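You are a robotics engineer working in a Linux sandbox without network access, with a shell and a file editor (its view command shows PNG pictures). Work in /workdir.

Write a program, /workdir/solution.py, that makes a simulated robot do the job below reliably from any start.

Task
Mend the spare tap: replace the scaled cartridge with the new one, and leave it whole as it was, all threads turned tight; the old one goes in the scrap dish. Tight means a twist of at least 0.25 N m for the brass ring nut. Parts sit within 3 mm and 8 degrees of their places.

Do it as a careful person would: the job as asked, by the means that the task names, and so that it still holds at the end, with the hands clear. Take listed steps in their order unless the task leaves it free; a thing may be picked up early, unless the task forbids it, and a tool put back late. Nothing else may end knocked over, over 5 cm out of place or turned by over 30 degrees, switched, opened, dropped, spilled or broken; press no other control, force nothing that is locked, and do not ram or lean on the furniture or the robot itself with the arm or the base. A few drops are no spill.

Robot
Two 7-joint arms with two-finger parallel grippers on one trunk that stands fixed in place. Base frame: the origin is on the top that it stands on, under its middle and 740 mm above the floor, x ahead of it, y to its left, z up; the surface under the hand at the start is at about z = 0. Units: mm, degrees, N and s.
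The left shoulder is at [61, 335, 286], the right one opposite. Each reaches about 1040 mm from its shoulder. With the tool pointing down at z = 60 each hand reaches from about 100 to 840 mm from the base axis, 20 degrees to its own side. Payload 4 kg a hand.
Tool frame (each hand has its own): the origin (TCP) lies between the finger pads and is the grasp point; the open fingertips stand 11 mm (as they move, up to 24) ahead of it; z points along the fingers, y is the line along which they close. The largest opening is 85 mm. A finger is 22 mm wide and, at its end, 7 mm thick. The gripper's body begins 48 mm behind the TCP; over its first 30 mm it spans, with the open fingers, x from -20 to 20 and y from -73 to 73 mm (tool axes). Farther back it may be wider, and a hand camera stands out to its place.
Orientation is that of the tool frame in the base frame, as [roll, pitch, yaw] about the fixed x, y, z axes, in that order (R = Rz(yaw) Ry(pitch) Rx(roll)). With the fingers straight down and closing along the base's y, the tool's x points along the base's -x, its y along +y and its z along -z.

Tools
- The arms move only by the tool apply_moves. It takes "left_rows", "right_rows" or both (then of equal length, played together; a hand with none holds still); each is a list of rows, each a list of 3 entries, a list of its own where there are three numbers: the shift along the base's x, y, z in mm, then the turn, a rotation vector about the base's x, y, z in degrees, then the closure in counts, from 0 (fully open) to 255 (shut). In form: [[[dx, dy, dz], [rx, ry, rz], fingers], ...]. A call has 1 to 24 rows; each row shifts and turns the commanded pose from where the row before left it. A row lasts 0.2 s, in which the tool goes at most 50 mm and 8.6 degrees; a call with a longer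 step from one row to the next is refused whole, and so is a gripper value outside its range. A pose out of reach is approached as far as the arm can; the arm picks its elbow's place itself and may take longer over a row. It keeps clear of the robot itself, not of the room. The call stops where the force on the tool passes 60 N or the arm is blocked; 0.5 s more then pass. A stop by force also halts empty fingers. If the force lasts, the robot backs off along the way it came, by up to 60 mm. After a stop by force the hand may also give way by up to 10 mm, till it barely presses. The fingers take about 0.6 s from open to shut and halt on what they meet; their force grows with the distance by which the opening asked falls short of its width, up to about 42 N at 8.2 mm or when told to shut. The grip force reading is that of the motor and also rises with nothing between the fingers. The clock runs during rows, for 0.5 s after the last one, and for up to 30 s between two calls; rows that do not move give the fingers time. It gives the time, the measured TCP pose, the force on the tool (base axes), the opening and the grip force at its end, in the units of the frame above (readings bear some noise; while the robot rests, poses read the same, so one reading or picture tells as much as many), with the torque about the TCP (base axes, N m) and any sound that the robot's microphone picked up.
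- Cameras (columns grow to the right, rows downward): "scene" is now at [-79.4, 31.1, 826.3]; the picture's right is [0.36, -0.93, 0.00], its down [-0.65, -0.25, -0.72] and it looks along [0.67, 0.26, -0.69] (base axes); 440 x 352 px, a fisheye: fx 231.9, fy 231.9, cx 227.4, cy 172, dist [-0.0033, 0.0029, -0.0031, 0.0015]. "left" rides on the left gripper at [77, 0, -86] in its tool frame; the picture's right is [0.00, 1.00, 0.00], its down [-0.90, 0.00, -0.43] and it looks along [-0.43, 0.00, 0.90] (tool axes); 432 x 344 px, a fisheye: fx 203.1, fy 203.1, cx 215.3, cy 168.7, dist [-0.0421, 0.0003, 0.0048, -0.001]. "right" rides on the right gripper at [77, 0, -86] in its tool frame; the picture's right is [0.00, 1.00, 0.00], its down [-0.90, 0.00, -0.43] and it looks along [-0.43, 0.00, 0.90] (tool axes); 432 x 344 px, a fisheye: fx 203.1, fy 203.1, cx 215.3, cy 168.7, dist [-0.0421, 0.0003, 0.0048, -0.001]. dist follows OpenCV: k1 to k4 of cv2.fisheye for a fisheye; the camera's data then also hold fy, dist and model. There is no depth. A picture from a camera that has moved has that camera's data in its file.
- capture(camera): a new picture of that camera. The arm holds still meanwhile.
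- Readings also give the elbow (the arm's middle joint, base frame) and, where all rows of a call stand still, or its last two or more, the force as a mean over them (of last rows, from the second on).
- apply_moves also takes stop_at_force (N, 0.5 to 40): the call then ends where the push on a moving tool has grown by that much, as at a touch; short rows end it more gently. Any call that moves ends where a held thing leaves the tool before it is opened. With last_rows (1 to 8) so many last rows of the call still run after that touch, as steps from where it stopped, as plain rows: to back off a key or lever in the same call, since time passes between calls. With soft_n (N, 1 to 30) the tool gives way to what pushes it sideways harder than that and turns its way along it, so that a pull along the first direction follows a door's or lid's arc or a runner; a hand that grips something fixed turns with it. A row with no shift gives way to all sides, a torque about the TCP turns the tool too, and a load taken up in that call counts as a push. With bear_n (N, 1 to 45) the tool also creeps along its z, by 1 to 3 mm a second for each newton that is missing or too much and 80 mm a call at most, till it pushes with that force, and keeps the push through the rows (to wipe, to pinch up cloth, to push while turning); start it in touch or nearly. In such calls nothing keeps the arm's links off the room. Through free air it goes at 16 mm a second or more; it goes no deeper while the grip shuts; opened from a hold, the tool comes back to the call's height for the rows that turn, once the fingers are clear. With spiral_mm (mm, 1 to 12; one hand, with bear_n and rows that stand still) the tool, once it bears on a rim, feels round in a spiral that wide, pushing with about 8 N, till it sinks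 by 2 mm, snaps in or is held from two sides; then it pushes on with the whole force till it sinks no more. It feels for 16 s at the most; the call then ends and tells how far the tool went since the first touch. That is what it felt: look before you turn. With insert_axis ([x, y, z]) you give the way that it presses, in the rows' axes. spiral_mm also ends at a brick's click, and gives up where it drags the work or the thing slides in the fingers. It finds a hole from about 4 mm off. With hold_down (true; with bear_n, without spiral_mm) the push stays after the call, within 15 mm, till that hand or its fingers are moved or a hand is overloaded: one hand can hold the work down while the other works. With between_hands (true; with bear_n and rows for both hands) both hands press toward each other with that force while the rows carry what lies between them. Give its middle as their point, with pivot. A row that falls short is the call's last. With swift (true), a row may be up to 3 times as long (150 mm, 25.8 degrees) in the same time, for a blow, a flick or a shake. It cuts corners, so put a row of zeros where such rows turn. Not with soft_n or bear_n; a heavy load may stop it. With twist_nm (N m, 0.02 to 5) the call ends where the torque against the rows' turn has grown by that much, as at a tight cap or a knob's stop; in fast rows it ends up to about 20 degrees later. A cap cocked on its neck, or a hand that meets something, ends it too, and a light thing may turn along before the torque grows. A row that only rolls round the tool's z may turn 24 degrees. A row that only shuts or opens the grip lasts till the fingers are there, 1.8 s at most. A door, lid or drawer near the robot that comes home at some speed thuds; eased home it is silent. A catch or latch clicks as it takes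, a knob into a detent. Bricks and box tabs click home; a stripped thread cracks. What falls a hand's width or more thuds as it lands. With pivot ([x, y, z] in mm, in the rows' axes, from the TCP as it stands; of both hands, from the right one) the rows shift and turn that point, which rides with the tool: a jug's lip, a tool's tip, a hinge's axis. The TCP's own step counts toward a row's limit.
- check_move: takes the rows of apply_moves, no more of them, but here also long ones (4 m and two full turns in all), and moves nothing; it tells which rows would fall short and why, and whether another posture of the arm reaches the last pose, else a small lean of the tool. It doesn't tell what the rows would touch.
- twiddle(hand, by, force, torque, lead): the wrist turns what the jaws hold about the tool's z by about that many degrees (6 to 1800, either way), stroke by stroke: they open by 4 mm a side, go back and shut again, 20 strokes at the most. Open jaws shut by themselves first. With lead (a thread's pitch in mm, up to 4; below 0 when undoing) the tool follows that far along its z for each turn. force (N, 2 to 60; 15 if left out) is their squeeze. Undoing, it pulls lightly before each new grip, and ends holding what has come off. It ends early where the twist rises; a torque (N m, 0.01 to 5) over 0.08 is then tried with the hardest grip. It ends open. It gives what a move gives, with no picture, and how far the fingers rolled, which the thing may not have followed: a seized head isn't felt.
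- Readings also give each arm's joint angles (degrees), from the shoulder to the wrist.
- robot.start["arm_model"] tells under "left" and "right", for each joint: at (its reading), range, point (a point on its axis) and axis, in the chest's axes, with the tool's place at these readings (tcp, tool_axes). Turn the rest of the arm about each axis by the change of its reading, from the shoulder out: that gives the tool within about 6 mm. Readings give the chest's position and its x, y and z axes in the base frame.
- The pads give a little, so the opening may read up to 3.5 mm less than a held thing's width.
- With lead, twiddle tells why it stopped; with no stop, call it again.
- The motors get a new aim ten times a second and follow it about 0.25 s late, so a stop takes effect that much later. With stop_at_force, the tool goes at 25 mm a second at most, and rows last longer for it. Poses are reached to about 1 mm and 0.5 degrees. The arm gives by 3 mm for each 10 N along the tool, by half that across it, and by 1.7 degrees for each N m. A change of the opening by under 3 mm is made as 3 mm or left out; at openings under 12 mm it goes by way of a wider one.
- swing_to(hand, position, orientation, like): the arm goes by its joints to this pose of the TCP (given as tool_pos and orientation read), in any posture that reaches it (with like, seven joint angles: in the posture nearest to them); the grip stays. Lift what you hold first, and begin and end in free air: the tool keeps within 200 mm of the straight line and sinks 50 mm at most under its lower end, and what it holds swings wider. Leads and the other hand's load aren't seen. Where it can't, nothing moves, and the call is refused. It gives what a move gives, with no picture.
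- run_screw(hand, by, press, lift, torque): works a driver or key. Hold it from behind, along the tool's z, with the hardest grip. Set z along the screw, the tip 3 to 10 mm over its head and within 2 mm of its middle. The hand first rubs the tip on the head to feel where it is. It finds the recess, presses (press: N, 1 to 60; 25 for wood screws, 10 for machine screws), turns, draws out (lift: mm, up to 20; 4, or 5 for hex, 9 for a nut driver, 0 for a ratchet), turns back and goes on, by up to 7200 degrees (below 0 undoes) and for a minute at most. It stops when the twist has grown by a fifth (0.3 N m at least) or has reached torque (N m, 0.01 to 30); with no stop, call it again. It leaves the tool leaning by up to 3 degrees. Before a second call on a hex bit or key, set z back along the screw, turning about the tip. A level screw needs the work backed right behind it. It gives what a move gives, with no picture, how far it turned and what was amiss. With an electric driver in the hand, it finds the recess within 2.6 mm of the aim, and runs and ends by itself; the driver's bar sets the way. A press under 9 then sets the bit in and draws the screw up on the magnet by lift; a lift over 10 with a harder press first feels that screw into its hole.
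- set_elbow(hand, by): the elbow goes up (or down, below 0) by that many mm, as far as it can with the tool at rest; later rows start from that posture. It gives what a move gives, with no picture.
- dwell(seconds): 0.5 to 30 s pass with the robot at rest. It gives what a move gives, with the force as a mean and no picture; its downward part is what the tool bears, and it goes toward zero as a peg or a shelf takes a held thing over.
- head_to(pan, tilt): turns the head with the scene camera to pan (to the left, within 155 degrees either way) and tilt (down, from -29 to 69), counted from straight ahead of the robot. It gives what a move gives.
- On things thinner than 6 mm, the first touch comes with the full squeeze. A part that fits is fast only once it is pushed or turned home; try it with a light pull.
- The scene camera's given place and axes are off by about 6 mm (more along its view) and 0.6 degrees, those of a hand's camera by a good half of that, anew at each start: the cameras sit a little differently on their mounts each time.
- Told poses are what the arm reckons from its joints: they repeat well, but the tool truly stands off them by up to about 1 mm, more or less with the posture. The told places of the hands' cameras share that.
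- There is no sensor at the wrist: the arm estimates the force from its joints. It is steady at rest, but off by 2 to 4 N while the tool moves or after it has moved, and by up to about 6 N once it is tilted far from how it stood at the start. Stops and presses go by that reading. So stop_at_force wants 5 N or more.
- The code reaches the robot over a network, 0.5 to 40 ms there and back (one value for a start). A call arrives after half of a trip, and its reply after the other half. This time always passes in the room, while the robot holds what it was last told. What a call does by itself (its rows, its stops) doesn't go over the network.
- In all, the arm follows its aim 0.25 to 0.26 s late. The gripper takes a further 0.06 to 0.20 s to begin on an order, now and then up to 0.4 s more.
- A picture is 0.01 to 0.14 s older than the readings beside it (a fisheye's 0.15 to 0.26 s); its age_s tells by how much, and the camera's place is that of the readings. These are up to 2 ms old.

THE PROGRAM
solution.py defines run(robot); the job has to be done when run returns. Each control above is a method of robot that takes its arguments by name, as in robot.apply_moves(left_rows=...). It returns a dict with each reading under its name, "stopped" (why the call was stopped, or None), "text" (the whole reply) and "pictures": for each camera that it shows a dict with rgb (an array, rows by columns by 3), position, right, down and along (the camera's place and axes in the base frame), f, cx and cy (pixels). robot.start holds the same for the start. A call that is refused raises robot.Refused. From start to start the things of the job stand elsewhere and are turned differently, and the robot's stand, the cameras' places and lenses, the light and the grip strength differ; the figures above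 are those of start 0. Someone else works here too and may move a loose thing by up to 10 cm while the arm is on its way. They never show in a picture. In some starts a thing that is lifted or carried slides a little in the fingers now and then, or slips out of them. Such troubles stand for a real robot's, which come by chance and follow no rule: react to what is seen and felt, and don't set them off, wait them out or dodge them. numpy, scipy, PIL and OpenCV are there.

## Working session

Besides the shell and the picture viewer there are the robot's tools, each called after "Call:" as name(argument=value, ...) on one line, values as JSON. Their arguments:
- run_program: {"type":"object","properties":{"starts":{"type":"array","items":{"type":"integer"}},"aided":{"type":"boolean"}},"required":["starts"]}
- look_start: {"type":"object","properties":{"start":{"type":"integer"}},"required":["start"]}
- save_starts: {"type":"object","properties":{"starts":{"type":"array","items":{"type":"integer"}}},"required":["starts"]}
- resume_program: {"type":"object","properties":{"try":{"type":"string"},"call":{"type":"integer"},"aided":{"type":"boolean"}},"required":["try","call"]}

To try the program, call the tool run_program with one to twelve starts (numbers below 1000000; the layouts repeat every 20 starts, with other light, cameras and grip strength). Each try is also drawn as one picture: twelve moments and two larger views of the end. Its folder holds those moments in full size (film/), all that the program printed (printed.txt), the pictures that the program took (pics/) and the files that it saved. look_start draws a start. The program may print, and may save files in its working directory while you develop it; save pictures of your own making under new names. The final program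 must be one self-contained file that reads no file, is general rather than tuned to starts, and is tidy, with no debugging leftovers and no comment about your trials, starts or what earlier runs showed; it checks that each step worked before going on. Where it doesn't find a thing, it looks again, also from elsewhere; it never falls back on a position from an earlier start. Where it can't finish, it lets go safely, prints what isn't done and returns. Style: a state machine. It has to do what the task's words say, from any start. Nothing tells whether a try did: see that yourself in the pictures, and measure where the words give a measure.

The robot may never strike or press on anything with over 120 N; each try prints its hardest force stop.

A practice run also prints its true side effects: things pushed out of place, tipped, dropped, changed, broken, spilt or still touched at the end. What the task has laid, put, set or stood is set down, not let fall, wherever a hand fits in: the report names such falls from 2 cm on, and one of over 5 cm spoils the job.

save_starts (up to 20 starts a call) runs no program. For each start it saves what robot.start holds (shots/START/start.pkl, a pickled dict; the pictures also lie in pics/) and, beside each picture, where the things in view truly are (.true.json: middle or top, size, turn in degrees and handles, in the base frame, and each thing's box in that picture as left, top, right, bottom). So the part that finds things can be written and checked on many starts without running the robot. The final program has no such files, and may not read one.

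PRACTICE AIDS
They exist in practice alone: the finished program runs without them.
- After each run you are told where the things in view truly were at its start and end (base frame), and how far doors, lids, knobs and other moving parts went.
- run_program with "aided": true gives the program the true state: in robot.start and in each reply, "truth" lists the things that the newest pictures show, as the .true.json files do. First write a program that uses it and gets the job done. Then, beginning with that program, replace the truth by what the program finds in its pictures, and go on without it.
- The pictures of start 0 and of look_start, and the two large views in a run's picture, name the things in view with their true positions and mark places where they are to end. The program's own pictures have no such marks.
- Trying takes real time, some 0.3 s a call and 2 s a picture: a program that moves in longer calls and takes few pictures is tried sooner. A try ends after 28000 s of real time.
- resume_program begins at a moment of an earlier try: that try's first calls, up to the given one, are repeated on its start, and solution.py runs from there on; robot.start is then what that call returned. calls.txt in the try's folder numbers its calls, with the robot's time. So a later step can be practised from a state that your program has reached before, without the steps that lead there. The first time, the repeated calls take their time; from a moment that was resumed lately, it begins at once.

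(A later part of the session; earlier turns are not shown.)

View /workdir/pics/a.png

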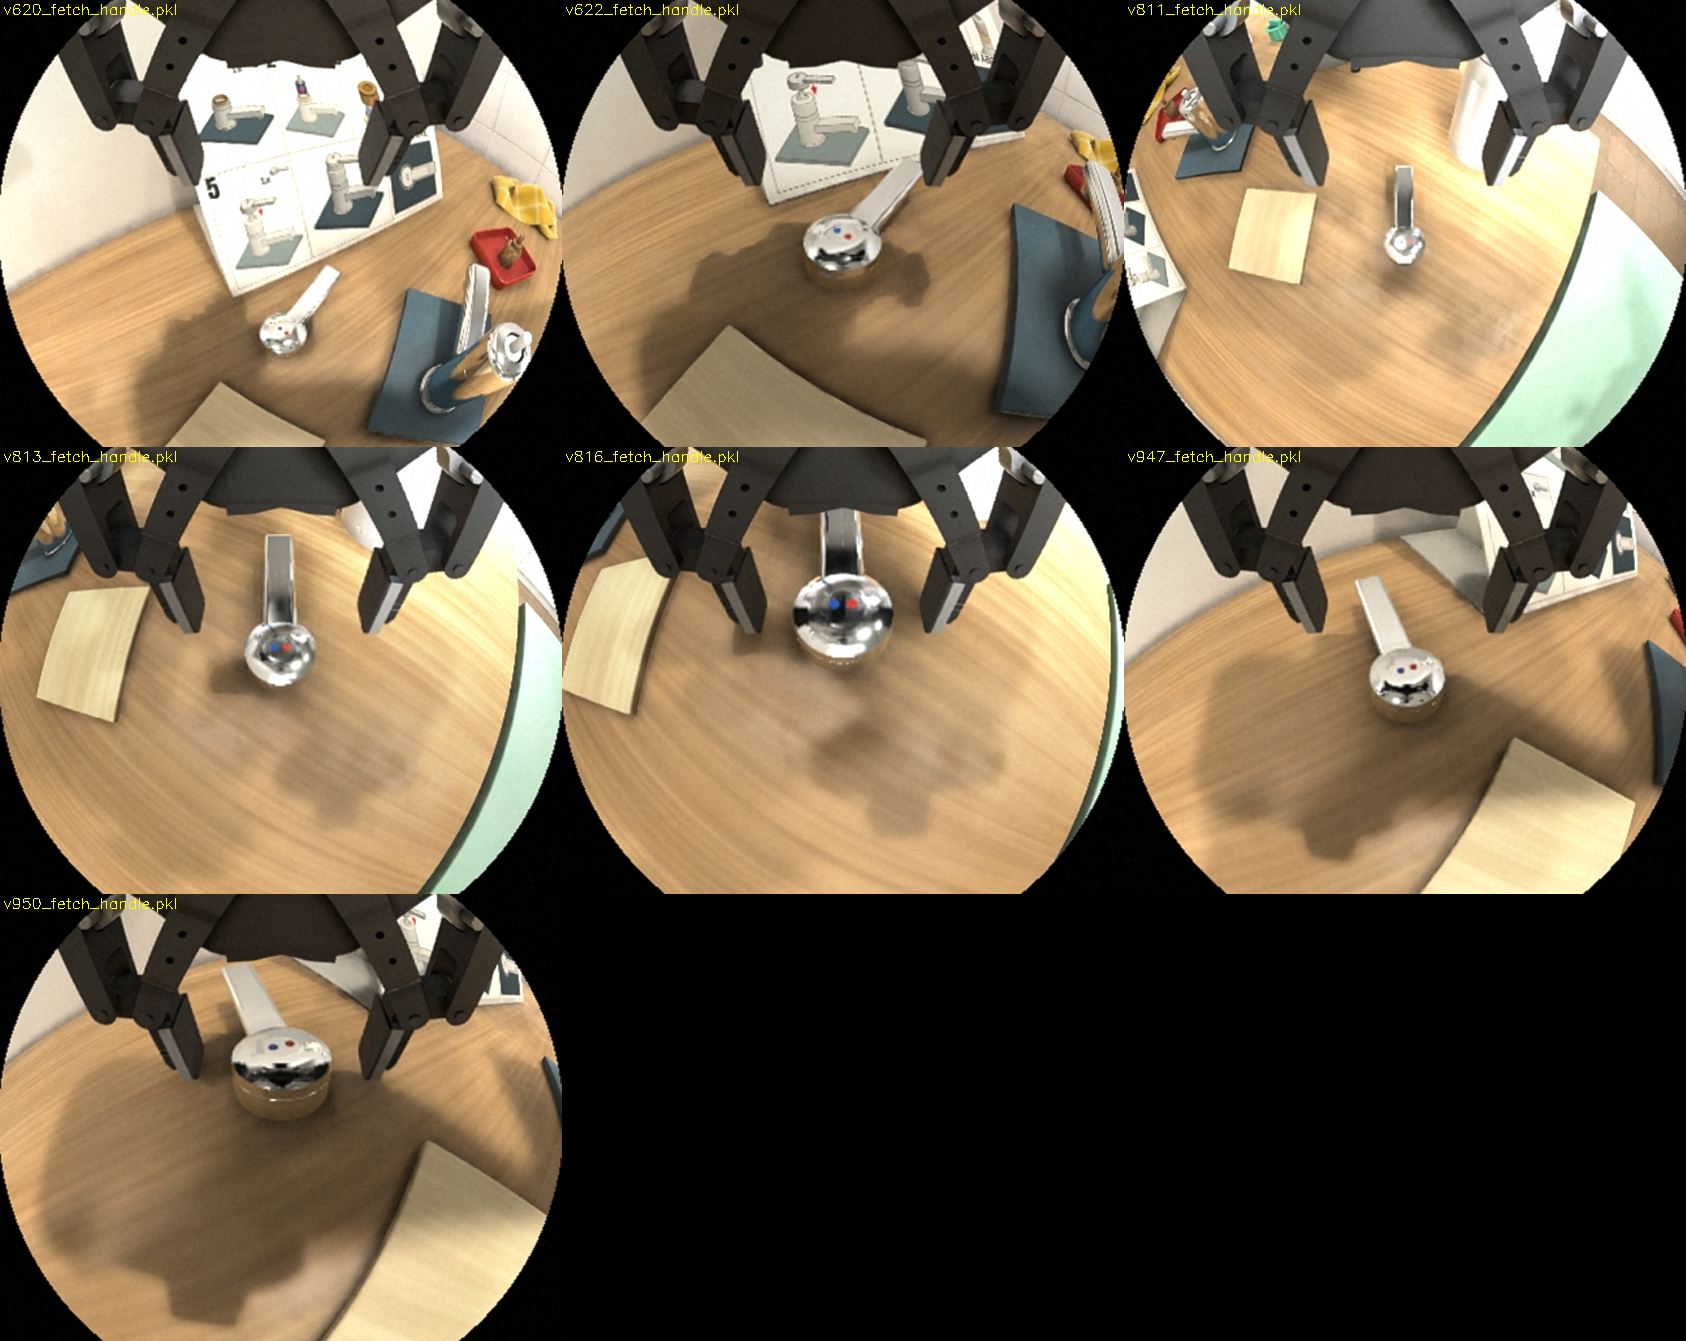

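```bash
cd /workdir && ls && ls src dev && wc -l src/*.py && cat dev/build.sh && cat src/a_head.py src/b_view.py
```

```text
dev
pics
runs
shots
solution.py
src
start0
dev:
base.py
build.sh
crops.py
data.py
e1.py
e10.py
e11.py
e12.py
e13.py
e14.py
e2.py
e3.py
e4.py
e5.py
e6.py
e7.py
e8.py
e9.py
ed.py
f.sh
geo.py
lib.py
mont.py
oldsel.pkl
oldtruth.pkl
oldxy.pkl
plot.py
res.pkl
src_020
t1.py
t10.py
t11.py
t12.py
t13.py
t14.py
t15.py
t16.py
t17.py
t18.py
t19.py
t2.py
t20.py
t21.py
t22.py
t23.py
t24.py
t25.py
t26.py
t3.py
t4.py
t5.py
t6.py
t7.py
t8.py
t9.py
tail.py
v.py
x1.py
x2.py
x3.py
x4.py

src:
a_head.py
b_view.py
c_tap.py
d_parts.py
e_room.py
f_hand.py
g_job.py
   56 src/a_head.py
  166 src/b_view.py
  119 src/c_tap.py
  250 src/d_parts.py
  151 src/e_room.py
  156 src/f_hand.py
  598 src/g_job.py
 1496 total
#!/bin/bash
# build.sh final | dev [extra]
cd /workdir
if [ "$1" = final ]; then cat src/[a-g]_*.py > solution.py
else (cat src/[a-g]_*.py; echo "DEV_EXTRA=${2:-0}"; cat dev/tail.py; [ -n "$3" ] && cat dev/$3) > solution.py; fi
python3 -c "import ast;ast.parse(open('solution.py').read())" && wc -l solution.py
"""Replace the cartridge of a mixer tap and put the tap together again.

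The right hand does the work and looks with its own camera.  Lengths are in mm,
angles in degrees, and places in the base frame unless it says otherwise.
"""
import re
from collections import Counter
from contextlib import suppress
from dataclasses import dataclass, replace
from functools import cached_property
from operator import itemgetter

import cv2
import numpy as np
from scipy.optimize import least_squares
from scipy.spatial.transform import Rotation

UP = np.array([0.0, 0.0, 1.0])


class Trouble(Exception):
    """A step did not work out."""


def wrap(angle):
    return (angle + 180.0) % 360.0 - 180.0


def heading(angle):
    return np.array([np.cos(np.radians(angle)), np.sin(np.radians(angle)), 0.0])


def bearing(vector):
    return float(np.degrees(np.arctan2(vector[1], vector[0])))


def turn(axis, angle):
    return Rotation.from_euler(axis, angle, degrees=True).as_matrix()


def tool_axes(phi, tilt=0.0):
    """The tool pointing down with its camera toward phi, and its wrist leaning that way by tilt."""
    return turn("z", phi + 180) @ turn("y", -tilt) @ np.diag([-1.0, 1.0, -1.0])


def at(place, z):
    return np.array([place[0], place[1], z], float)


def apart(a, b):
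    return float(np.hypot(a[0] - b[0], a[1] - b[1]))


def ramp(value, zero, one):
    return np.clip((value - zero) / (one - zero), 0.0, 1.0)


# ---------------------------------------------------------------- pictures

WOOD = (0.26, 0.36)    # the table's log R/G and log G/B, which set the white balance


def blur(layer, sigma):
    return cv2.GaussianBlur(layer, (0, 0), sigma)


class View:
    """A fisheye picture with its camera's pose and its colour classes."""

    def __init__(self, picture, hand=None, mount=np.zeros(6)):
        self.rgb = picture["rgb"].astype(np.float32)
        self.focal = np.array([picture["f"], picture.get("fy", picture["f"])])
        self.middle = np.array([picture["cx"], picture["cy"]])
        self.dist = np.array(picture["dist"], float)
        self.told_place = np.array(picture["position"], float)
        u, _, vt = np.linalg.svd([picture["right"], picture["down"], picture["along"]])
        self.told_axes = u @ vt
        self.hand = hand
        self.remount(mount)

        smooth = blur(self.rgb, 0.7)
        red, green, blue = np.moveaxis(np.log(smooth + 6.0), 2, 0)
        ruddy, sallow, light = red - green, green - blue, smooth.mean(axis=2)
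        woody = (np.abs(ruddy - WOOD[0]) < 0.18) & (np.abs(sallow - WOOD[1]) < 0.18) & (np.abs(light - 115) < 70)
        if woody.sum() > 3000:
            ruddy, sallow = (hue - np.median(hue[woody]) + usual for hue, usual in zip((ruddy, sallow), WOOD))
        self.ruddy, self.sallow, self.light = ruddy.astype(np.float32), sallow.astype(np.float32), light
        ruddy, sallow = self.ruddy, self.sallow
        self.shade = np.log(light + 15.0)
        self.wood = ramp(ruddy, 0.06, 0.13) * ramp(ruddy, 0.56, 0.48) * ramp(sallow, 0.15, 0.22) * ramp(sallow, 0.62, 0.54)
        self.teal = ramp(ruddy, 0.05, -0.01) * ramp(sallow, -0.24, -0.16) * ramp(sallow, 0.14, 0.08) * ramp(light, 230, 200)
        self.red = ramp(ruddy - sallow, 0.2, 0.4)
        self.blue = ramp(sallow, 0.06, -0.12) * ramp(ruddy + sallow, 0.05, -0.2)
        self.brass = np.maximum(ramp(sallow, 0.46, 0.58), ramp(smooth[..., 1], 232, 246))
        self.grey = ramp(ruddy + sallow, 0.46, 0.3) * np.maximum(ramp(ruddy, -0.07, -0.01), ramp(light, 170, 200))
        self.grey += (0.5 - self.grey) * ramp(light, 45, 25)

    @cached_property
    def mottled(self):
        """Brown like the wood, but deeper in colour, and spotted where the wood has a grain."""
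        brown = cv2.erode(self.wood.astype(np.float32), np.ones((3, 3)))
        depth = self.ruddy + self.sallow
        depth = brown * (depth - blur(depth * brown, 30) / (blur(brown, 30) + 1e-4))
        dy, dx = np.gradient(blur(depth, 0.7) - blur(depth, 2.5))
        xx, xy, yy = (blur(brown * product, 2.5) for product in (dx * dx, dx * dy, dy * dy))
        spots = np.sqrt(np.maximum((xx + yy) / 2 - np.hypot((xx - yy) / 2, xy), 0))
        usual = np.median(spots[brown > 0.9]) if brown.max() > 0.9 else 1.0
        sign = cv2.morphologyEx(np.log(spots / usual + 0.5) + 7 * blur(depth, 1), cv2.MORPH_CLOSE, np.ones((9, 9)))
        enough = np.maximum(0.55 * cv2.dilate(blur(sign, 2), np.ones((15, 15))), 1.1)
        return (self.wood * ramp(sign - enough, 0.0, 0.4)).astype(np.float32)

    def remount(self, mount):
        """Correct the told pose by a shift and a turn in the camera's own axes."""
        self.place = self.told_place + mount[:3] @ self.told_axes
        self.axes = cv2.Rodrigues(np.radians(mount[3:6]))[0] @ self.told_axes

    def project(self, points):
        ray = (points - self.place) @ self.axes.T
        side = np.hypot(ray[..., 0], ray[..., 1]) + 1e-9
        angle = np.arctan2(side, ray[..., 2])
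        bent = angle * np.polyval(np.append(self.dist[::-1], 1.0), angle ** 2)
        return ray[..., :2] * (bent / side)[..., None] * self.focal + self.middle

    @staticmethod
    def pick(layer, pixels):
        flat = pixels.reshape(-1, 2).astype(np.float32)
        padded = np.pad(flat, ((0, -len(flat) % 256), (0, 0))).reshape(-1, 256, 2)
        values = cv2.remap(layer, padded, None, cv2.INTER_LINEAR)
        return values.reshape(-1, *layer.shape[2:])[:len(flat)].reshape(pixels.shape[:-1] + layer.shape[2:])

    def read(self, layer, points):
        return self.pick(layer, self.project(points))

    def shows(self, points):
        """Which points lie in the picture and are not behind the gripper."""
        pixels = self.project(points)
        seen = (np.hypot(*np.moveaxis((pixels - self.middle) / self.focal, -1, 0)) < 1.02)
        seen &= (pixels > 4).all(-1) & (pixels < np.array(self.rgb.shape[1::-1]) - 5).all(-1)
        if self.hand is None:
            return seen
        tcp, axes, opening = self.hand
        eye = (self.place - tcp) @ axes
        ray = (points - self.place) @ axes
        for x in (-20.0, -12.0, 0.0, 12.0, 20.0):
            share = (x - eye[0]) / np.minimum(ray[..., 0], -1e-6)
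            side = np.abs(eye[1] + share * ray[..., 1]) - opening / 2
            ahead = eye[2] + share * ray[..., 2]
            tip = fingertip(opening) + 3.0
            finger = (abs(x) < 15) & (ahead < tip) & (side > -2) & (side < 13 + 0.55 * (tip - ahead))
            links = (ahead < tip - 42) & (side > 0.6 * (ahead - tip + 42)) & (side < 45)
            palm = (ahead < -46) & (side < 45)
            seen &= ~((finger | links | palm) & (share < 1.0))
        return seen


def fingertip(opening):
    """How far the fingertips stand ahead of the TCP."""
    return float(np.interp(opening, [0, 35, 50, 62, 74, 85], [24, 23.6, 21.5, 19, 15.5, 11]))


class Grid:
    """Square cells on a level plane."""

    def __init__(self, low, high, cell):
        self.low, self.cell = np.array(low[:2], float), cell
        x, y = (np.arange(low[i], high[i], cell) for i in (0, 1))
        self.xy = np.stack(np.meshgrid(x, y, indexing="ij"), -1)

    def points(self, z):
        return np.dstack([self.xy, np.full(self.xy.shape[:2], float(z))])

    def index(self, points):
        index = np.rint((points[..., :2] - self.low) / self.cell).astype(int)
        index = np.clip(index, 0, np.array(self.xy.shape[:2]) - 1)
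        return index[..., 0], index[..., 1]

    def box(self, middle, yaw, size):
        return (np.abs((self.xy - middle[:2]) @ turn("z", yaw)[:2, :2]) <= np.array(size) / 2).all(axis=2)

    def disc(self, middle, radius):
        return np.linalg.norm(self.xy - middle[:2], axis=2) <= radius


TABLE = Grid((-40, -620), (720, 520), 4.0)


def rim_points(size, yaw, step, margin=0.0):
    """Points round a level rectangle about the origin, and their outward normals."""
    points, normals = [], []
    for quarter in range(4):
        out, along = heading(yaw + 90 * quarter), heading(yaw + 90 * quarter + 90)
        half = size[1 - quarter % 2] / 2 - margin
        for offset in np.linspace(-half, half, int(2 * half / step) + 1):
            points.append(out * size[quarter % 2] / 2 + along * offset)
            normals.append(out)
    return np.array(points), np.array(normals)


def find_rectangle(inside, outside, size, gap):
    """The middle, yaw and score of the rectangle on TABLE that best parts two classes."""
    reach = int((np.hypot(*size) / 2 + gap) / TABLE.cell) + 2
    best = (0.0, None, 0.0)
    for yaw in np.arange(0.0, 180.0, 4.0):
        points, normals = rim_points(size, yaw, 6.0, 8.0)
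        shares = []
        for layer, side in ((inside, -gap), (outside, gap)):
            kernel = np.zeros((2 * reach + 1,) * 2, np.float32)
            index = np.rint((points + side * normals)[:, :2] / TABLE.cell).astype(int) + reach
            np.add.at(kernel, tuple(index.T), 1.0 / len(points))
            shares.append(cv2.filter2D(layer.astype(np.float32), -1, kernel, borderType=cv2.BORDER_CONSTANT))
        score = blur(shares[0] * shares[1], 1.0)
        cell = np.unravel_index(score.argmax(), score.shape)
        if score[cell] > best[0]:
            best = (float(score[cell]), at(TABLE.xy[cell], 0), yaw)
    return best


def table_layer(views, name, z):
    """The most that any of the views shows of a colour class on each cell of TABLE."""
    points = TABLE.points(z)
    return np.max([view.read(getattr(view, name), points) * view.shows(points) for view in views], axis=0)
```

```bash
cd /workdir && cat src/g_job.py
```

```text
# ---------------------------------------------------------------- the job

FITTED, PERCHED, HELD, SCRAPPED, LOST = "in the tap", "loose on the tap", "in the hand", "in the dish", "not found"
TAKE_DOWN, REBUILD = [HANDLE, DOME, NUT, OLD], [NEW, NUT, DOME, HANDLE]
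LEFT_REST = np.array([280.0, 540.0, 400.0])
HANDOVER, LEFTWARD = np.array([390.0, -140.0, 350.0]), heading(90)
LOOKOUTS = [((250, 0, 350), 170), ((330, 190, 330), 170), ((330, -230, 350), 120), ((330, 0, 330), 10)]
SURE, LIKELY = 0.55, 0.33    # scores of a sighting
QUARTER_TURN = (35.0, -55.0)    # tilts that turn what points at the camera's side upward
NECK_CLEARED = 128.5    # the TCP's height at which shut fingertips pass over the tap's neck
TIGHT = 0.3    # N m
MOST_TROUBLES, MOST_STEPS = 10, 200


class Job:
    """The state machine.  Each state is a method that returns the next one."""

    def __init__(self, robot):
        self.robot = robot
        self.hand, self.helper = Hand(robot, "right"), Hand(robot, "left")
        self.where = {HANDLE: FITTED, DOME: FITTED, NUT: FITTED, OLD: FITTED, NEW: LOST}    # or a Pose on the table
        self.part = None
        self.held, self.facing, self.held_tilt = None, 180.0, 0.0
        self.table, self.tap, self.dish = None, None, None
        self.views, self.surveyed = [], {}
        self.mistaken = []    # poses that a nearer look did not bear out
        self.helper_roll = None    # while the left hand is out
        self.troubles = Counter()

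    def run(self):
        state = self.clear_view
        for _ in range(MOST_STEPS):
            try:
                state = state()
            except (Trouble, self.robot.Refused) as trouble:
                print(f"{state.__name__} ({self.part.name if self.part else 'table'}): {trouble}")
                self.troubles[self.stage()] += 1
                if self.troubles[self.stage()] > MOST_TROUBLES:
                    break
                state = self.recover
            if state is None:
                return
        self.give_up()

    def stage(self):
        return self.part, self.where[OLD] is SCRAPPED

    def due(self):
        """The part to be moved next, or None when all are where they belong."""
        if self.where[OLD] is not SCRAPPED:
            return next((part for part in TAKE_DOWN if self.where[part] is FITTED), OLD)
        return next((part for part in REBUILD if self.where[part] is not FITTED), None)

    # ------------------------------------------------------------ states

    def clear_view(self):
        """Note what the start shows, and take the left arm out of the way."""
        start = self.robot.start
        self.views = [View(start["pictures"]["scene"])]
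        self.views += [View(start["pictures"][side], hand_state(start, side)) for side in ("left", "right")]
        self.helper.go_home()
        self.helper.go(LEFT_REST, -90.0)
        self.hand.go_home()
        return self.survey

    def survey(self):
        """Look over the table, and find the tap and the dish."""
        for lookout in LOOKOUTS:
            self.look_out(lookout)
            self.surveyed[lookout] = self.hand.look()
        views = list(self.surveyed.values())
        self.tap, self.dish = find_tap(views), find_dish(views)
        if not (self.tap and self.dish):
            raise Trouble("the tap and the dish are not both to be seen")
        return self.calibrate

    def calibrate(self):
        """Look at the tap from several sides, to learn how the camera sits on the hand."""
        views, middle = [], self.tap.plate_middle()
        for z, side in ((330, 90), (330, -30), (TRAVEL, -80), (TRAVEL, 10), (TRAVEL, 100)):
            self.hand.travel(at(middle, z), outward(middle) + side)
            views.append(self.hand.look())
            rough = find_tap(views) or self.tap
            rough = max((rough, rough.reversed()), key=lambda tap: dot_contrast(views, tap))
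            middle = rough.place
        tap, mount = fit_tap(views, rough, np.zeros(6))
        if tap is None or any(fit is not None and apart(fit.place, tap.place) > 1.5
                              for fit, _ in (fit_tap([view], tap) for view in views)):
            raise Trouble("the views of the tap do not agree")
        self.tap, self.hand.mount = tap, mount
        for view in self.surveyed.values():
            view.remount(mount)
        self.table = Table([*self.views, *self.surveyed.values(), *views[:2]])
        return self.choose

    def choose(self):
        """Pick the next step from where the parts are."""
        for self.part, where in self.where.items():
            if where is LOST or where is PERCHED:
                return self.search if where is LOST else self.pick_off
        self.part = self.due()
        if self.part is None:
            return self.finish
        return self.take_off if self.where[self.part] is FITTED else self.fetch

    def search(self):
        """Look over the table for a part whose place is not known."""
        hand, part = self.hand, self.part
        handled = self.held is not None and self.held.part is part
        hunch = handled * (SURE if apart(hand.place, self.tap.place) < 40 else LIKELY + 0.02)
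        seen = [self.doubted(Pose(part, self.tap.place, score=hunch))]
        hand.open(85)
        for lookout in sorted(LOOKOUTS, key=lambda lookout: apart(lookout[0], hand.place)):
            self.look_out(lookout)
            view = hand.look()
            seen += self.sightings(view, (self.table.height < 60) & (part is NEW or changed(view, self.surveyed[lookout])))
            best = max(seen, key=lambda pose: pose.score)
            if best.score > SURE:
                break
        if best.score < LIKELY:
            raise Trouble("it is not to be seen")
        self.where[part] = PERCHED if best is seen[0] else best
        return self.fetch if handled and best is not seen[0] else self.choose

    def take_off(self):
        """Lift the uppermost part off the tap."""
        hand, part = self.hand, self.part
        hand.open(part.width + 24)
        self.over_tap(part.seat + part.height + 32, self.tap.yaw + 180)
        if hand.lower(part.seat + part.hold, 5.0, 7.0):
            raise Trouble("the fingers cannot get round it")
        self.check_tap()
        hand.go(at(self.tap.place, part.seat + part.hold))
        if not hand.grip(part.width):
            raise Trouble("the fingers did not close on it")
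        self.where[part] = PERCHED
        if part is NUT:
            self.unscrew(0.0)
        return self.draw_off()

    def pick_off(self):
        """Take a part that is loose on the tap, however it sits there."""
        hand, part = self.hand, self.part
        hand.open(85)
        self.over_tap(TRAVEL - 10, self.tap.yaw + 180)
        phi, low = hand.phi, max(part.seat + part.hold, NECK_CLEARED)
        quarter = 90.0 if phi < outward(self.tap.place) else -90.0
        for z, side in ((low, 0), (low, quarter), (low + 12, 0), (low + 24, quarter)):
            hand.go(at(self.tap.place, TRAVEL - 10), phi + side)
            if not hand.lower(z, 5.0, 7.0) and hand.grip(part.width, 15):
                break
            hand.open(85)
        else:
            self.lose(Pose(part, self.tap.place), "it is not on the tap")
        if part is not HANDLE:
            hand.open(85)
            hand.roll(quarter - 2 * side, 15.0)
            if not hand.grip(part.width, 15):
                raise Trouble("the fingers did not close on it")
        if part is NUT and not self.follows_pull():
            self.unscrew(THREAD_LENGTH)
        return self.draw_off()

    def draw_off(self):
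        if self.hand.nudge(16, 3.0, stop_at_force=22):
            raise Trouble("it does not come off")
        self.lift(Pose(self.part, at(self.tap.place, self.part.seat), self.tap.yaw))
        return self.scrap if self.part is OLD else self.park

    def park(self):
        """Set the held part down on a free place of the table."""
        self.put_down()
        self.hand.rise()
        return self.choose

    def scrap(self):
        """Set the old cartridge down in the dish."""
        hand = self.hand
        for z in (TRAVEL, TRAVEL, 125, 125):
            spot, phi, tilt = self.dish_spot()
            if z == TRAVEL:
                hand.travel(at(spot, z), phi, tilt)
            else:
                hand.go(at(spot, z), unwound(phi, spot), tilt)
            was, self.dish = self.dish, find_dish([hand.look()]) or self.seek(lambda view: find_dish([view]), "dish")
            if z < TRAVEL and apart(was.place, self.dish.place) < 10:
                break
        else:
            raise Trouble("the dish does not stay in its place")
        self.set_down(spot + self.held.hold * UP)
        hand.rise()
        if not holds_something(hand.look(), self.dish):
            raise Trouble("it is not in the dish")
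        self.where[OLD] = SCRAPPED
        return self.choose

    def fetch(self):
        """Take a loose part up from the table."""
        hand, part = self.hand, self.part
        for _ in range(5):
            planned = self.where[part]
            phi, tilt, second = self.plan_grip(planned)
            hand.open(planned.opening)
            hand.travel(at(planned.ground, TRAVEL), phi, tilt)
            for z, trust in ((planned.top + 45, 0.12), (None, 0.03)):
                pose = self.locate(planned, trust)
                if not pose.matches(planned):
                    break
                if part is HANDLE or pose.lying:
                    phi += wrap(pose.yaw - planned.yaw)
                planned, grip = pose, pose.grip(phi, tilt)
                hand.go(at(grip, z or hand.place[2]), unwound(phi, grip))
            else:
                if not hand.lower(grip[2], 5.0, 7.0) and not self.has_moved(pose):
                    return self.take_up(pose, second)
            hand.rise()
        self.lose(planned, "the fingers cannot get round it")

    def take_up(self, pose, second):
        hand, part = self.hand, self.part
        gripped = hand.grip(pose.thickness, 35 if part is OLD else 2.2)
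        if gripped and second:
            hand.open(part.width + 16)
            hand.roll(second, 15.0)
            gripped = hand.grip(part.width)
        if not gripped:
            self.lose(pose, "the fingers did not close on it")
        self.lift(pose)
        if part is OLD:
            return self.scrap
        if pose.roll and part is not HANDLE:
            return self.stand_up
        if pose.roll and second is not None:
            return self.hand_over
        return self.offer if second is not None and part is self.due() else self.park

    def stand_up(self):
        """Turn a round part a quarter toward upright: take it leaning one way, to set it down leaning the other."""
        hand, part = self.hand, self.part
        away = self.held.lying and self.held.axes[:, 2] @ heading(self.held.yaw - self.facing) < 0
        first, last = QUARTER_TURN[::-1] if away else QUARTER_TURN
        pose = self.put_down(0.0, first)
        hand.go(pose.grip(hand.phi, first), tilt=first)
        if not hand.grip(part.width):
            raise Trouble("the fingers did not close on it")
        self.lift(Pose(part, pose.ground, hand.phi + 90, pose.roll - 90), last)
        return self.park

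    def hand_over(self):
        """Let the left hand take the handle by its lever and roll it upright."""
        hand, helper, pose = self.hand, self.helper, self.held
        hand.travel(HANDOVER, -90.0, -np.degrees(np.arcsin(pose.axes[2, 0])))
        middle = hand.place + hand.axes[:, 2] * (pose.grip(0, 0) - pose.middle)[2]
        lever = middle + turn("z", 90) @ turn("x", pose.roll) @ LEVER_GRIP
        helper.open(55)
        self.helper_roll = 0.0
        helper.go(lever + 70 * LEFTWARD, -90.0, -90.0)
        self.roll_helper(pose.roll)
        helper.slide(-70 * LEFTWARD)
        if not helper.grip(LEVER_WIDTH):
            raise Trouble("the left hand misses the lever")
        hand.open(78)
        hand.go(hand.place + 60 * UP, tilt=0.0)
        self.roll_helper(0.0)
        return self.take_back

    def take_back(self):
        """Take the upright handle from the left hand."""
        hand, helper = self.hand, self.helper
        helper.rest(1)
        if helper.opening < 4:
            raise Dropped("it slipped out of the left hand")
        grip = helper.place - turn("z", 90) @ LEVER_GRIP + (HANDLE.hold - HANDLE.length / 2) * UP
        hand.open(78)
        hand.go(grip + 60 * UP, -90.0, 0.0)
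        if hand.lower(grip[2], 5.0, 7.0) or not hand.grip(HANDLE.width):
            raise Trouble("the fingers cannot take it back")
        self.lift(Pose(HANDLE, np.zeros(3), 90.0))
        self.dismiss_helper()
        return self.park

    def offer(self):
        """Lower the held part onto the tap until it rests there."""
        hand, part = self.hand, self.part
        over = (104 if part is NEW else 146) + part.hold + 12
        self.over_tap(over, self.tap.yaw - self.facing if part is HANDLE else self.tap.yaw + 180)
        hand.go(at(self.tap.place, hand.place[2] - 6))
        hand.lower(part.seat + part.hold - 4)
        if hand.place[2] - part.hold > part.entered:
            hand.rest(4, bear_n=8, spiral_mm=6)
        if hand.place[2] - part.hold > part.entered:
            raise Trouble("it does not go on")
        hand.open(part.width + 14)
        self.where[part] = PERCHED
        return self.screw if part is NUT else self.straighten if part is HANDLE else self.press

    def straighten(self):
        """Bring the lever over the spout, by shutting the fingers on it there."""
        hand = self.hand
        hand.open(85)
        hand.go(at(hand.place, LEVER_TOP + 28))
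        self.check_tap()
        lever = self.tap.place + 70 * heading(self.tap.yaw)
        hand.go(at(lever, hand.place[2]), unwound(self.tap.yaw + 180, lever))
        if hand.lower(LEVER_TOP + 3, 5.0, 7.0) or not hand.grip(LEVER_WIDTH):
            raise Trouble("the lever is not over the spout")
        hand.open(LEVER_WIDTH + 16)
        hand.go(at(lever, LEVER_TOP + 32), settle=0)
        hand.go(at(self.tap.place, hand.place[2]), settle=0)
        return self.press

    def screw(self):
        """Run the nut down its thread and tighten it."""
        hand = self.hand
        turned, seated = 0.0, False
        for _ in range(14):
            self.regrip_nut(max(THREAD_LENGTH - THREAD_PITCH * turned / 360, 0), 90)
            before = hand.phi
            if seated:
                twists = []
                for _ in range(7):
                    hand.roll(-6, 2.0)
                    twists.append(hand.twist)
                if np.mean(twists[1:]) > TIGHT:
                    hand.open(NUT.width + 14)
                    return self.press
            hand.nudge(-1.5)
            stopped = hand.roll(outward(self.tap.place) - 90 - hand.phi, twist_nm=0.4)
            turned += before - hand.phi
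            seated = stopped or THREAD_PITCH * turned / 360 > THREAD_LENGTH
        raise Trouble("it does not get tight")

    def press(self):
        """Feel with the fingertips that the part is home, and push it there if it snaps on."""
        hand, part = self.hand, self.part
        home = part.crown + fingertip(part.span)
        hand.go(at(hand.place, home + 14), unwound(self.tap.yaw + 180, hand.place) if part is NUT else None)
        hand.open(part.span)
        self.check_tap()
        hand.go(at(self.tap.place, home + 10))
        hand.lower(home - 6)
        if part in (DOME, HANDLE):
            hand.rest(12, bear_n=32)
        error = hand.place[2] - home
        if abs(error) > 3:
            raise Trouble("it is not home")
        self.where[part] = FITTED
        hand.nudge(14)
        hand.rise()
        return self.choose

    def finish(self):
        """Take the hand clear."""
        self.hand.open(85)
        self.hand.travel(at(self.tap.place, 330), self.tap.yaw + 180)
        print("The tap is mended.")

    def recover(self):
        """Get the hands clear after a trouble, and go on from where the parts are."""
        hand = self.hand
        if not hand.loaded and self.helper.closure == 255 and self.helper.opening > 4:
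            return self.take_back
        self.dismiss_helper()
        if hand.loaded:
            hand.rise()
            return self.park
        if self.where.get(self.part) is HELD:
            self.where[self.part] = LOST
        hand.open(min(hand.opening + 16, 85))
        hand.rise()
        if self.troubles[self.stage()] % 2 == 0:
            hand.go_home()
        return self.choose if self.table else self.survey

    def give_up(self):
        """Rest whatever is held, let go of it, and tell what is left to do."""
        for hand in (self.hand, self.helper):
            with suppress(Trouble, self.robot.Refused):
                if hand.closure == 255 and hand.opening > 4:
                    hand.lower(10, 5.0)
                hand.open(85)
                hand.rise()
        for part, where in self.where.items():
            if where is not (SCRAPPED if part is OLD else FITTED):
                print(f"Not done: the {part.name} is {where if isinstance(where, str) else 'on the table'}.")

    # ------------------------------------------------------------ looking

    def others(self):
        """The poses of the parts on the table, but for the one that is being worked on."""
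        return [pose for part, pose in self.where.items() if isinstance(pose, Pose) and part is not self.part]

    def room(self):
        return Room(self.table, self.tap, self.dish, self.others())

    def look_out(self, lookout):
        self.hand.travel(np.array(lookout[0], float), lookout[1])

    def seek(self, find, name):
        """Look over the table from several places."""
        for lookout in LOOKOUTS:
            self.look_out(lookout)
            found = find(self.hand.look())
            if found:
                return found
        raise Trouble(f"the {name} is not to be seen")

    def sightings(self, view, within, clear=None):
        """The poses that a view bears out for the part on these cells of TABLE."""
        hidden = self.room().hidden_from(view.place, clear)
        return [self.doubted(pose) for pose in find_poses(view, self.part, hidden, within, self.table.floor)]

    def doubted(self, pose):
        """The pose with a lower score where it was wrongly seen before, or where another part lies."""
        wrong = [other for other in self.mistaken if other.part is pose.part] + 2 * self.others()
        return replace(pose, score=pose.score - 0.1 * sum(apart(other.ground, pose.ground) < 25 for other in wrong))

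    def lose(self, pose, reason):
        self.where[self.part] = LOST
        self.mistaken.append(pose)
        raise Trouble(reason)

    def likeliest(self, expected, trust):
        """The best sighting near a pose, which is itself favoured by trust, or None."""
        def as_expected(pose):
            return pose.roll == expected.roll and apart(pose.ground, expected.ground) < 12

        poses = self.sightings(self.hand.look(), TABLE.disc(expected.ground, 130), expected.ground)
        poses = [pose for pose in poses if as_expected(pose) or pose.score > LIKELY + 0.05]
        return max(poses, key=lambda pose: pose.score + trust * as_expected(pose), default=None)

    def locate(self, expected, trust):
        """Find the part near where it is expected, with a second look from aside if need be."""
        hand = self.hand
        pose = self.likeliest(expected, trust)
        if not pose:
            hand.go(hand.place + 30 * UP - 40 * heading(hand.phi))
            pose = self.likeliest(expected, trust) or self.lose(expected, "it is not where it was")
        if pose.lying and expected.lying and self.part in (DOME, NUT):    # their two ends look much alike
            pose.yaw = expected.yaw + wrap(2 * (pose.yaw - expected.yaw)) / 2
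        self.where[self.part] = pose
        return pose

    def has_moved(self, pose):
        """Whether the part that should be between the fingers is plainly seen to be elsewhere."""
        seen = self.likeliest(pose, 0.3)
        if seen and seen.score > SURE and (apart(seen.ground, pose.ground) > 12 or self.part is HANDLE and not seen.matches(pose)):
            self.where[self.part] = seen
        return self.where[self.part] is not pose

    def tap_moved(self):
        """Look at the tap again.  Tells how far it is from where it was thought to be."""
        def find(view):
            rough = find_tap([view], self.tap.yaw)
            return rough and fit_tap([view], rough)[0]

        view = self.hand.look()
        was, self.tap = self.tap, fit_tap([view], self.tap)[0] or find(view) or self.seek(find, "tap")
        return apart(was.place, self.tap.place) + abs(wrap(was.yaw - self.tap.yaw)) / 2

    def check_tap(self):
        """Look at the tap from close by, and be back in the same place if that took a search."""
        hand = self.hand
        place, phi = hand.place, hand.phi
        if self.tap_moved() > 5:
            raise Trouble("the tap has moved")
        if np.linalg.norm(hand.place - place) > 5:
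            hand.travel(place, phi)

    # ------------------------------------------------------------ handling

    def over_tap(self, z, phi):
        facing = phi - self.tap.yaw
        for _ in range(4):
            self.hand.travel(at(self.tap.place, TRAVEL), self.tap.yaw + facing)
            if self.tap_moved() < 5 and apart(self.hand.place, self.tap.place) < 10:
                self.hand.go(at(self.tap.place, z))
                if self.tap_moved() < 2 and apart(self.hand.place, self.tap.place) < 10:
                    return
        raise Trouble("the tap does not stay in its place")

    def lift(self, pose, tilt=None):
        """Carry up a part that is to be set down in this pose, with the tool's tilt as it is or as given."""
        hand = self.hand
        hand.loaded, self.where[self.part] = True, HELD
        self.held, self.facing, self.held_tilt = pose, pose.yaw - hand.phi, hand.tilt if tilt is None else tilt
        hand.rise()

    def roll_helper(self, roll):
        self.helper.roll(roll - self.helper_roll, 10.0)
        self.helper_roll = roll

    def dismiss_helper(self):
        if self.helper_roll is not None:
            self.helper.open(55)
            self.helper.slide(70 * LEFTWARD)
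            self.roll_helper(0.0)
            self.helper.go(LEFT_REST, -90.0, 0.0)
            self.helper_roll = None

    def regrip_nut(self, lift, side):
        hand = self.hand
        hand.open(NUT.width + 13)
        hand.roll(outward(self.tap.place) + side - hand.phi, 15.0)
        hand.go(at(self.tap.place, NUT.seat + NUT.hold + lift))
        if not hand.grip(NUT.width):
            raise Trouble("the fingers did not close on it")

    def follows_pull(self):
        hand = self.hand
        z = hand.place[2]
        if not hand.nudge(9, 3.0, stop_at_force=13) and hand.place[2] > z + 6:
            return True
        hand.nudge(z - hand.place[2] - 2)
        return False

    def unscrew(self, risen):
        """Half a turn at a time, drawing the nut up as it goes, until it follows a pull."""
        for _ in range(14):
            self.regrip_nut(min(risen, THREAD_LENGTH), -90)
            self.hand.nudge(1.5)
            self.hand.roll(180, 12.0)
            risen += THREAD_PITCH / 2
            if risen >= THREAD_LENGTH and self.follows_pull():
                return
        raise Trouble("it does not come free")

    def put_down(self, *tilts):
        """Set the held part down where the hand also has room at these other tilts."""
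        hand, tilts = self.hand, (self.held_tilt, *tilts)
        for spot, phi in self.room().free_spots(self.held, self.facing, tilts, self.tap.place)[:30]:
            above, phi = at(spot, TRAVEL), unwound(phi, spot)
            pose = Pose(self.part, spot, phi + self.facing, self.held.roll)
            if hand.reaches((above, phi, tilts[0]), *[(pose.grip(phi, tilt), phi, tilt) for tilt in tilts]):
                break
        else:
            raise Trouble("there is no free place for it")
        grip = pose.grip(phi, tilts[0])
        hand.travel(at(grip, TRAVEL), phi, tilts[0])
        try:
            self.set_down(grip)
        except Trouble:
            self.table.bare &= ~TABLE.disc(spot, 20)
            raise
        self.where[self.part] = pose
        return pose

    def set_down(self, place):
        """Lower the held part until it rests, with the TCP near this place, and let go."""
        hand = self.hand
        hand.go(place + 40 * UP, step=25.0)
        if not hand.lower(place[2] - 25) or hand.place[2] > place[2] + 32:
            raise Trouble("it finds no footing")
        hand.open(hand.opening + 16)

    def dish_spot(self):
        """A place in the dish, and the phi and tilt that reach it with the cartridge least tipped."""
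        phi = outward(self.dish.place)
        for tip in (0, 8, -8, 16, -16, 24, -24, 32, -32):
            for shift in (0, 15):
                spot, tilt = self.dish.place + shift * heading(phi), self.held_tilt + tip
                if in_reach(spot + self.held.hold * UP, phi, tilt) and in_reach(at(spot, TRAVEL), phi, tilt):
                    return spot, phi, tilt
        raise Trouble("the dish is out of reach")

    def plan_grip(self, pose):
        """The phi and tilt of a grip, and the roll to a second one that centres the part.

        That roll is None for a makeshift grip, after which the part is to be set down again.
        """
        room, grip = self.room(), pose.grip(0, 0)

        def worth(phi, tilt):
            gap = room.hand_gap(pose.grip(phi, tilt), phi, tilt, pose.opening)
            return float(gap) - 0.02 * abs(wrap(phi - outward(grip))) - 0.3 * abs(tilt)

        if pose.part is HANDLE:
            phis = pose.yaw + np.add.outer([0, 180], [0] if pose.lying else [0, 20, -20, 40, -40]).ravel()
            direct = [(worth(pose.yaw + 180, 0), pose.yaw + 180, 0.0, 0.0)]
        elif pose.lying:
            phis, direct = pose.yaw + np.array([-90, 90]), []
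        else:
            phis = outward(grip) + np.arange(-135.0, 136.0, 15.0)
            direct = [(min(worth(phi, 0), worth(phi + 90, 0), worth(phi + 45, 0) + 5), phi, 0.0, 90.0) for phi in phis[:-6] if pose.part is not OLD]
        makeshift = [(worth(phi, tilt), phi, tilt, None) for phi in phis for tilt in np.arange(-40.0, 31.0, 10.0)]
        choices = [choice for choice in sorted(direct, key=itemgetter(0), reverse=True) if choice[0] > 3][:4]
        choices += [choice for choice in sorted(makeshift, key=itemgetter(0), reverse=True) if choice[0] > -50][:20]
        skipped = min(self.troubles[self.stage()] // 2, len(choices) // 2)
        for _, phi, tilt, second in choices[skipped:] + choices[:skipped]:
            phi = unwound(phi, grip)
            if self.hand.reaches((at(grip, TRAVEL), phi, tilt), (grip, phi, tilt), (grip, phi + (second or 0), tilt)):
                return phi, tilt, second
        self.lose(pose, "it is out of reach")


def run(robot):
    Job(robot).run()
```

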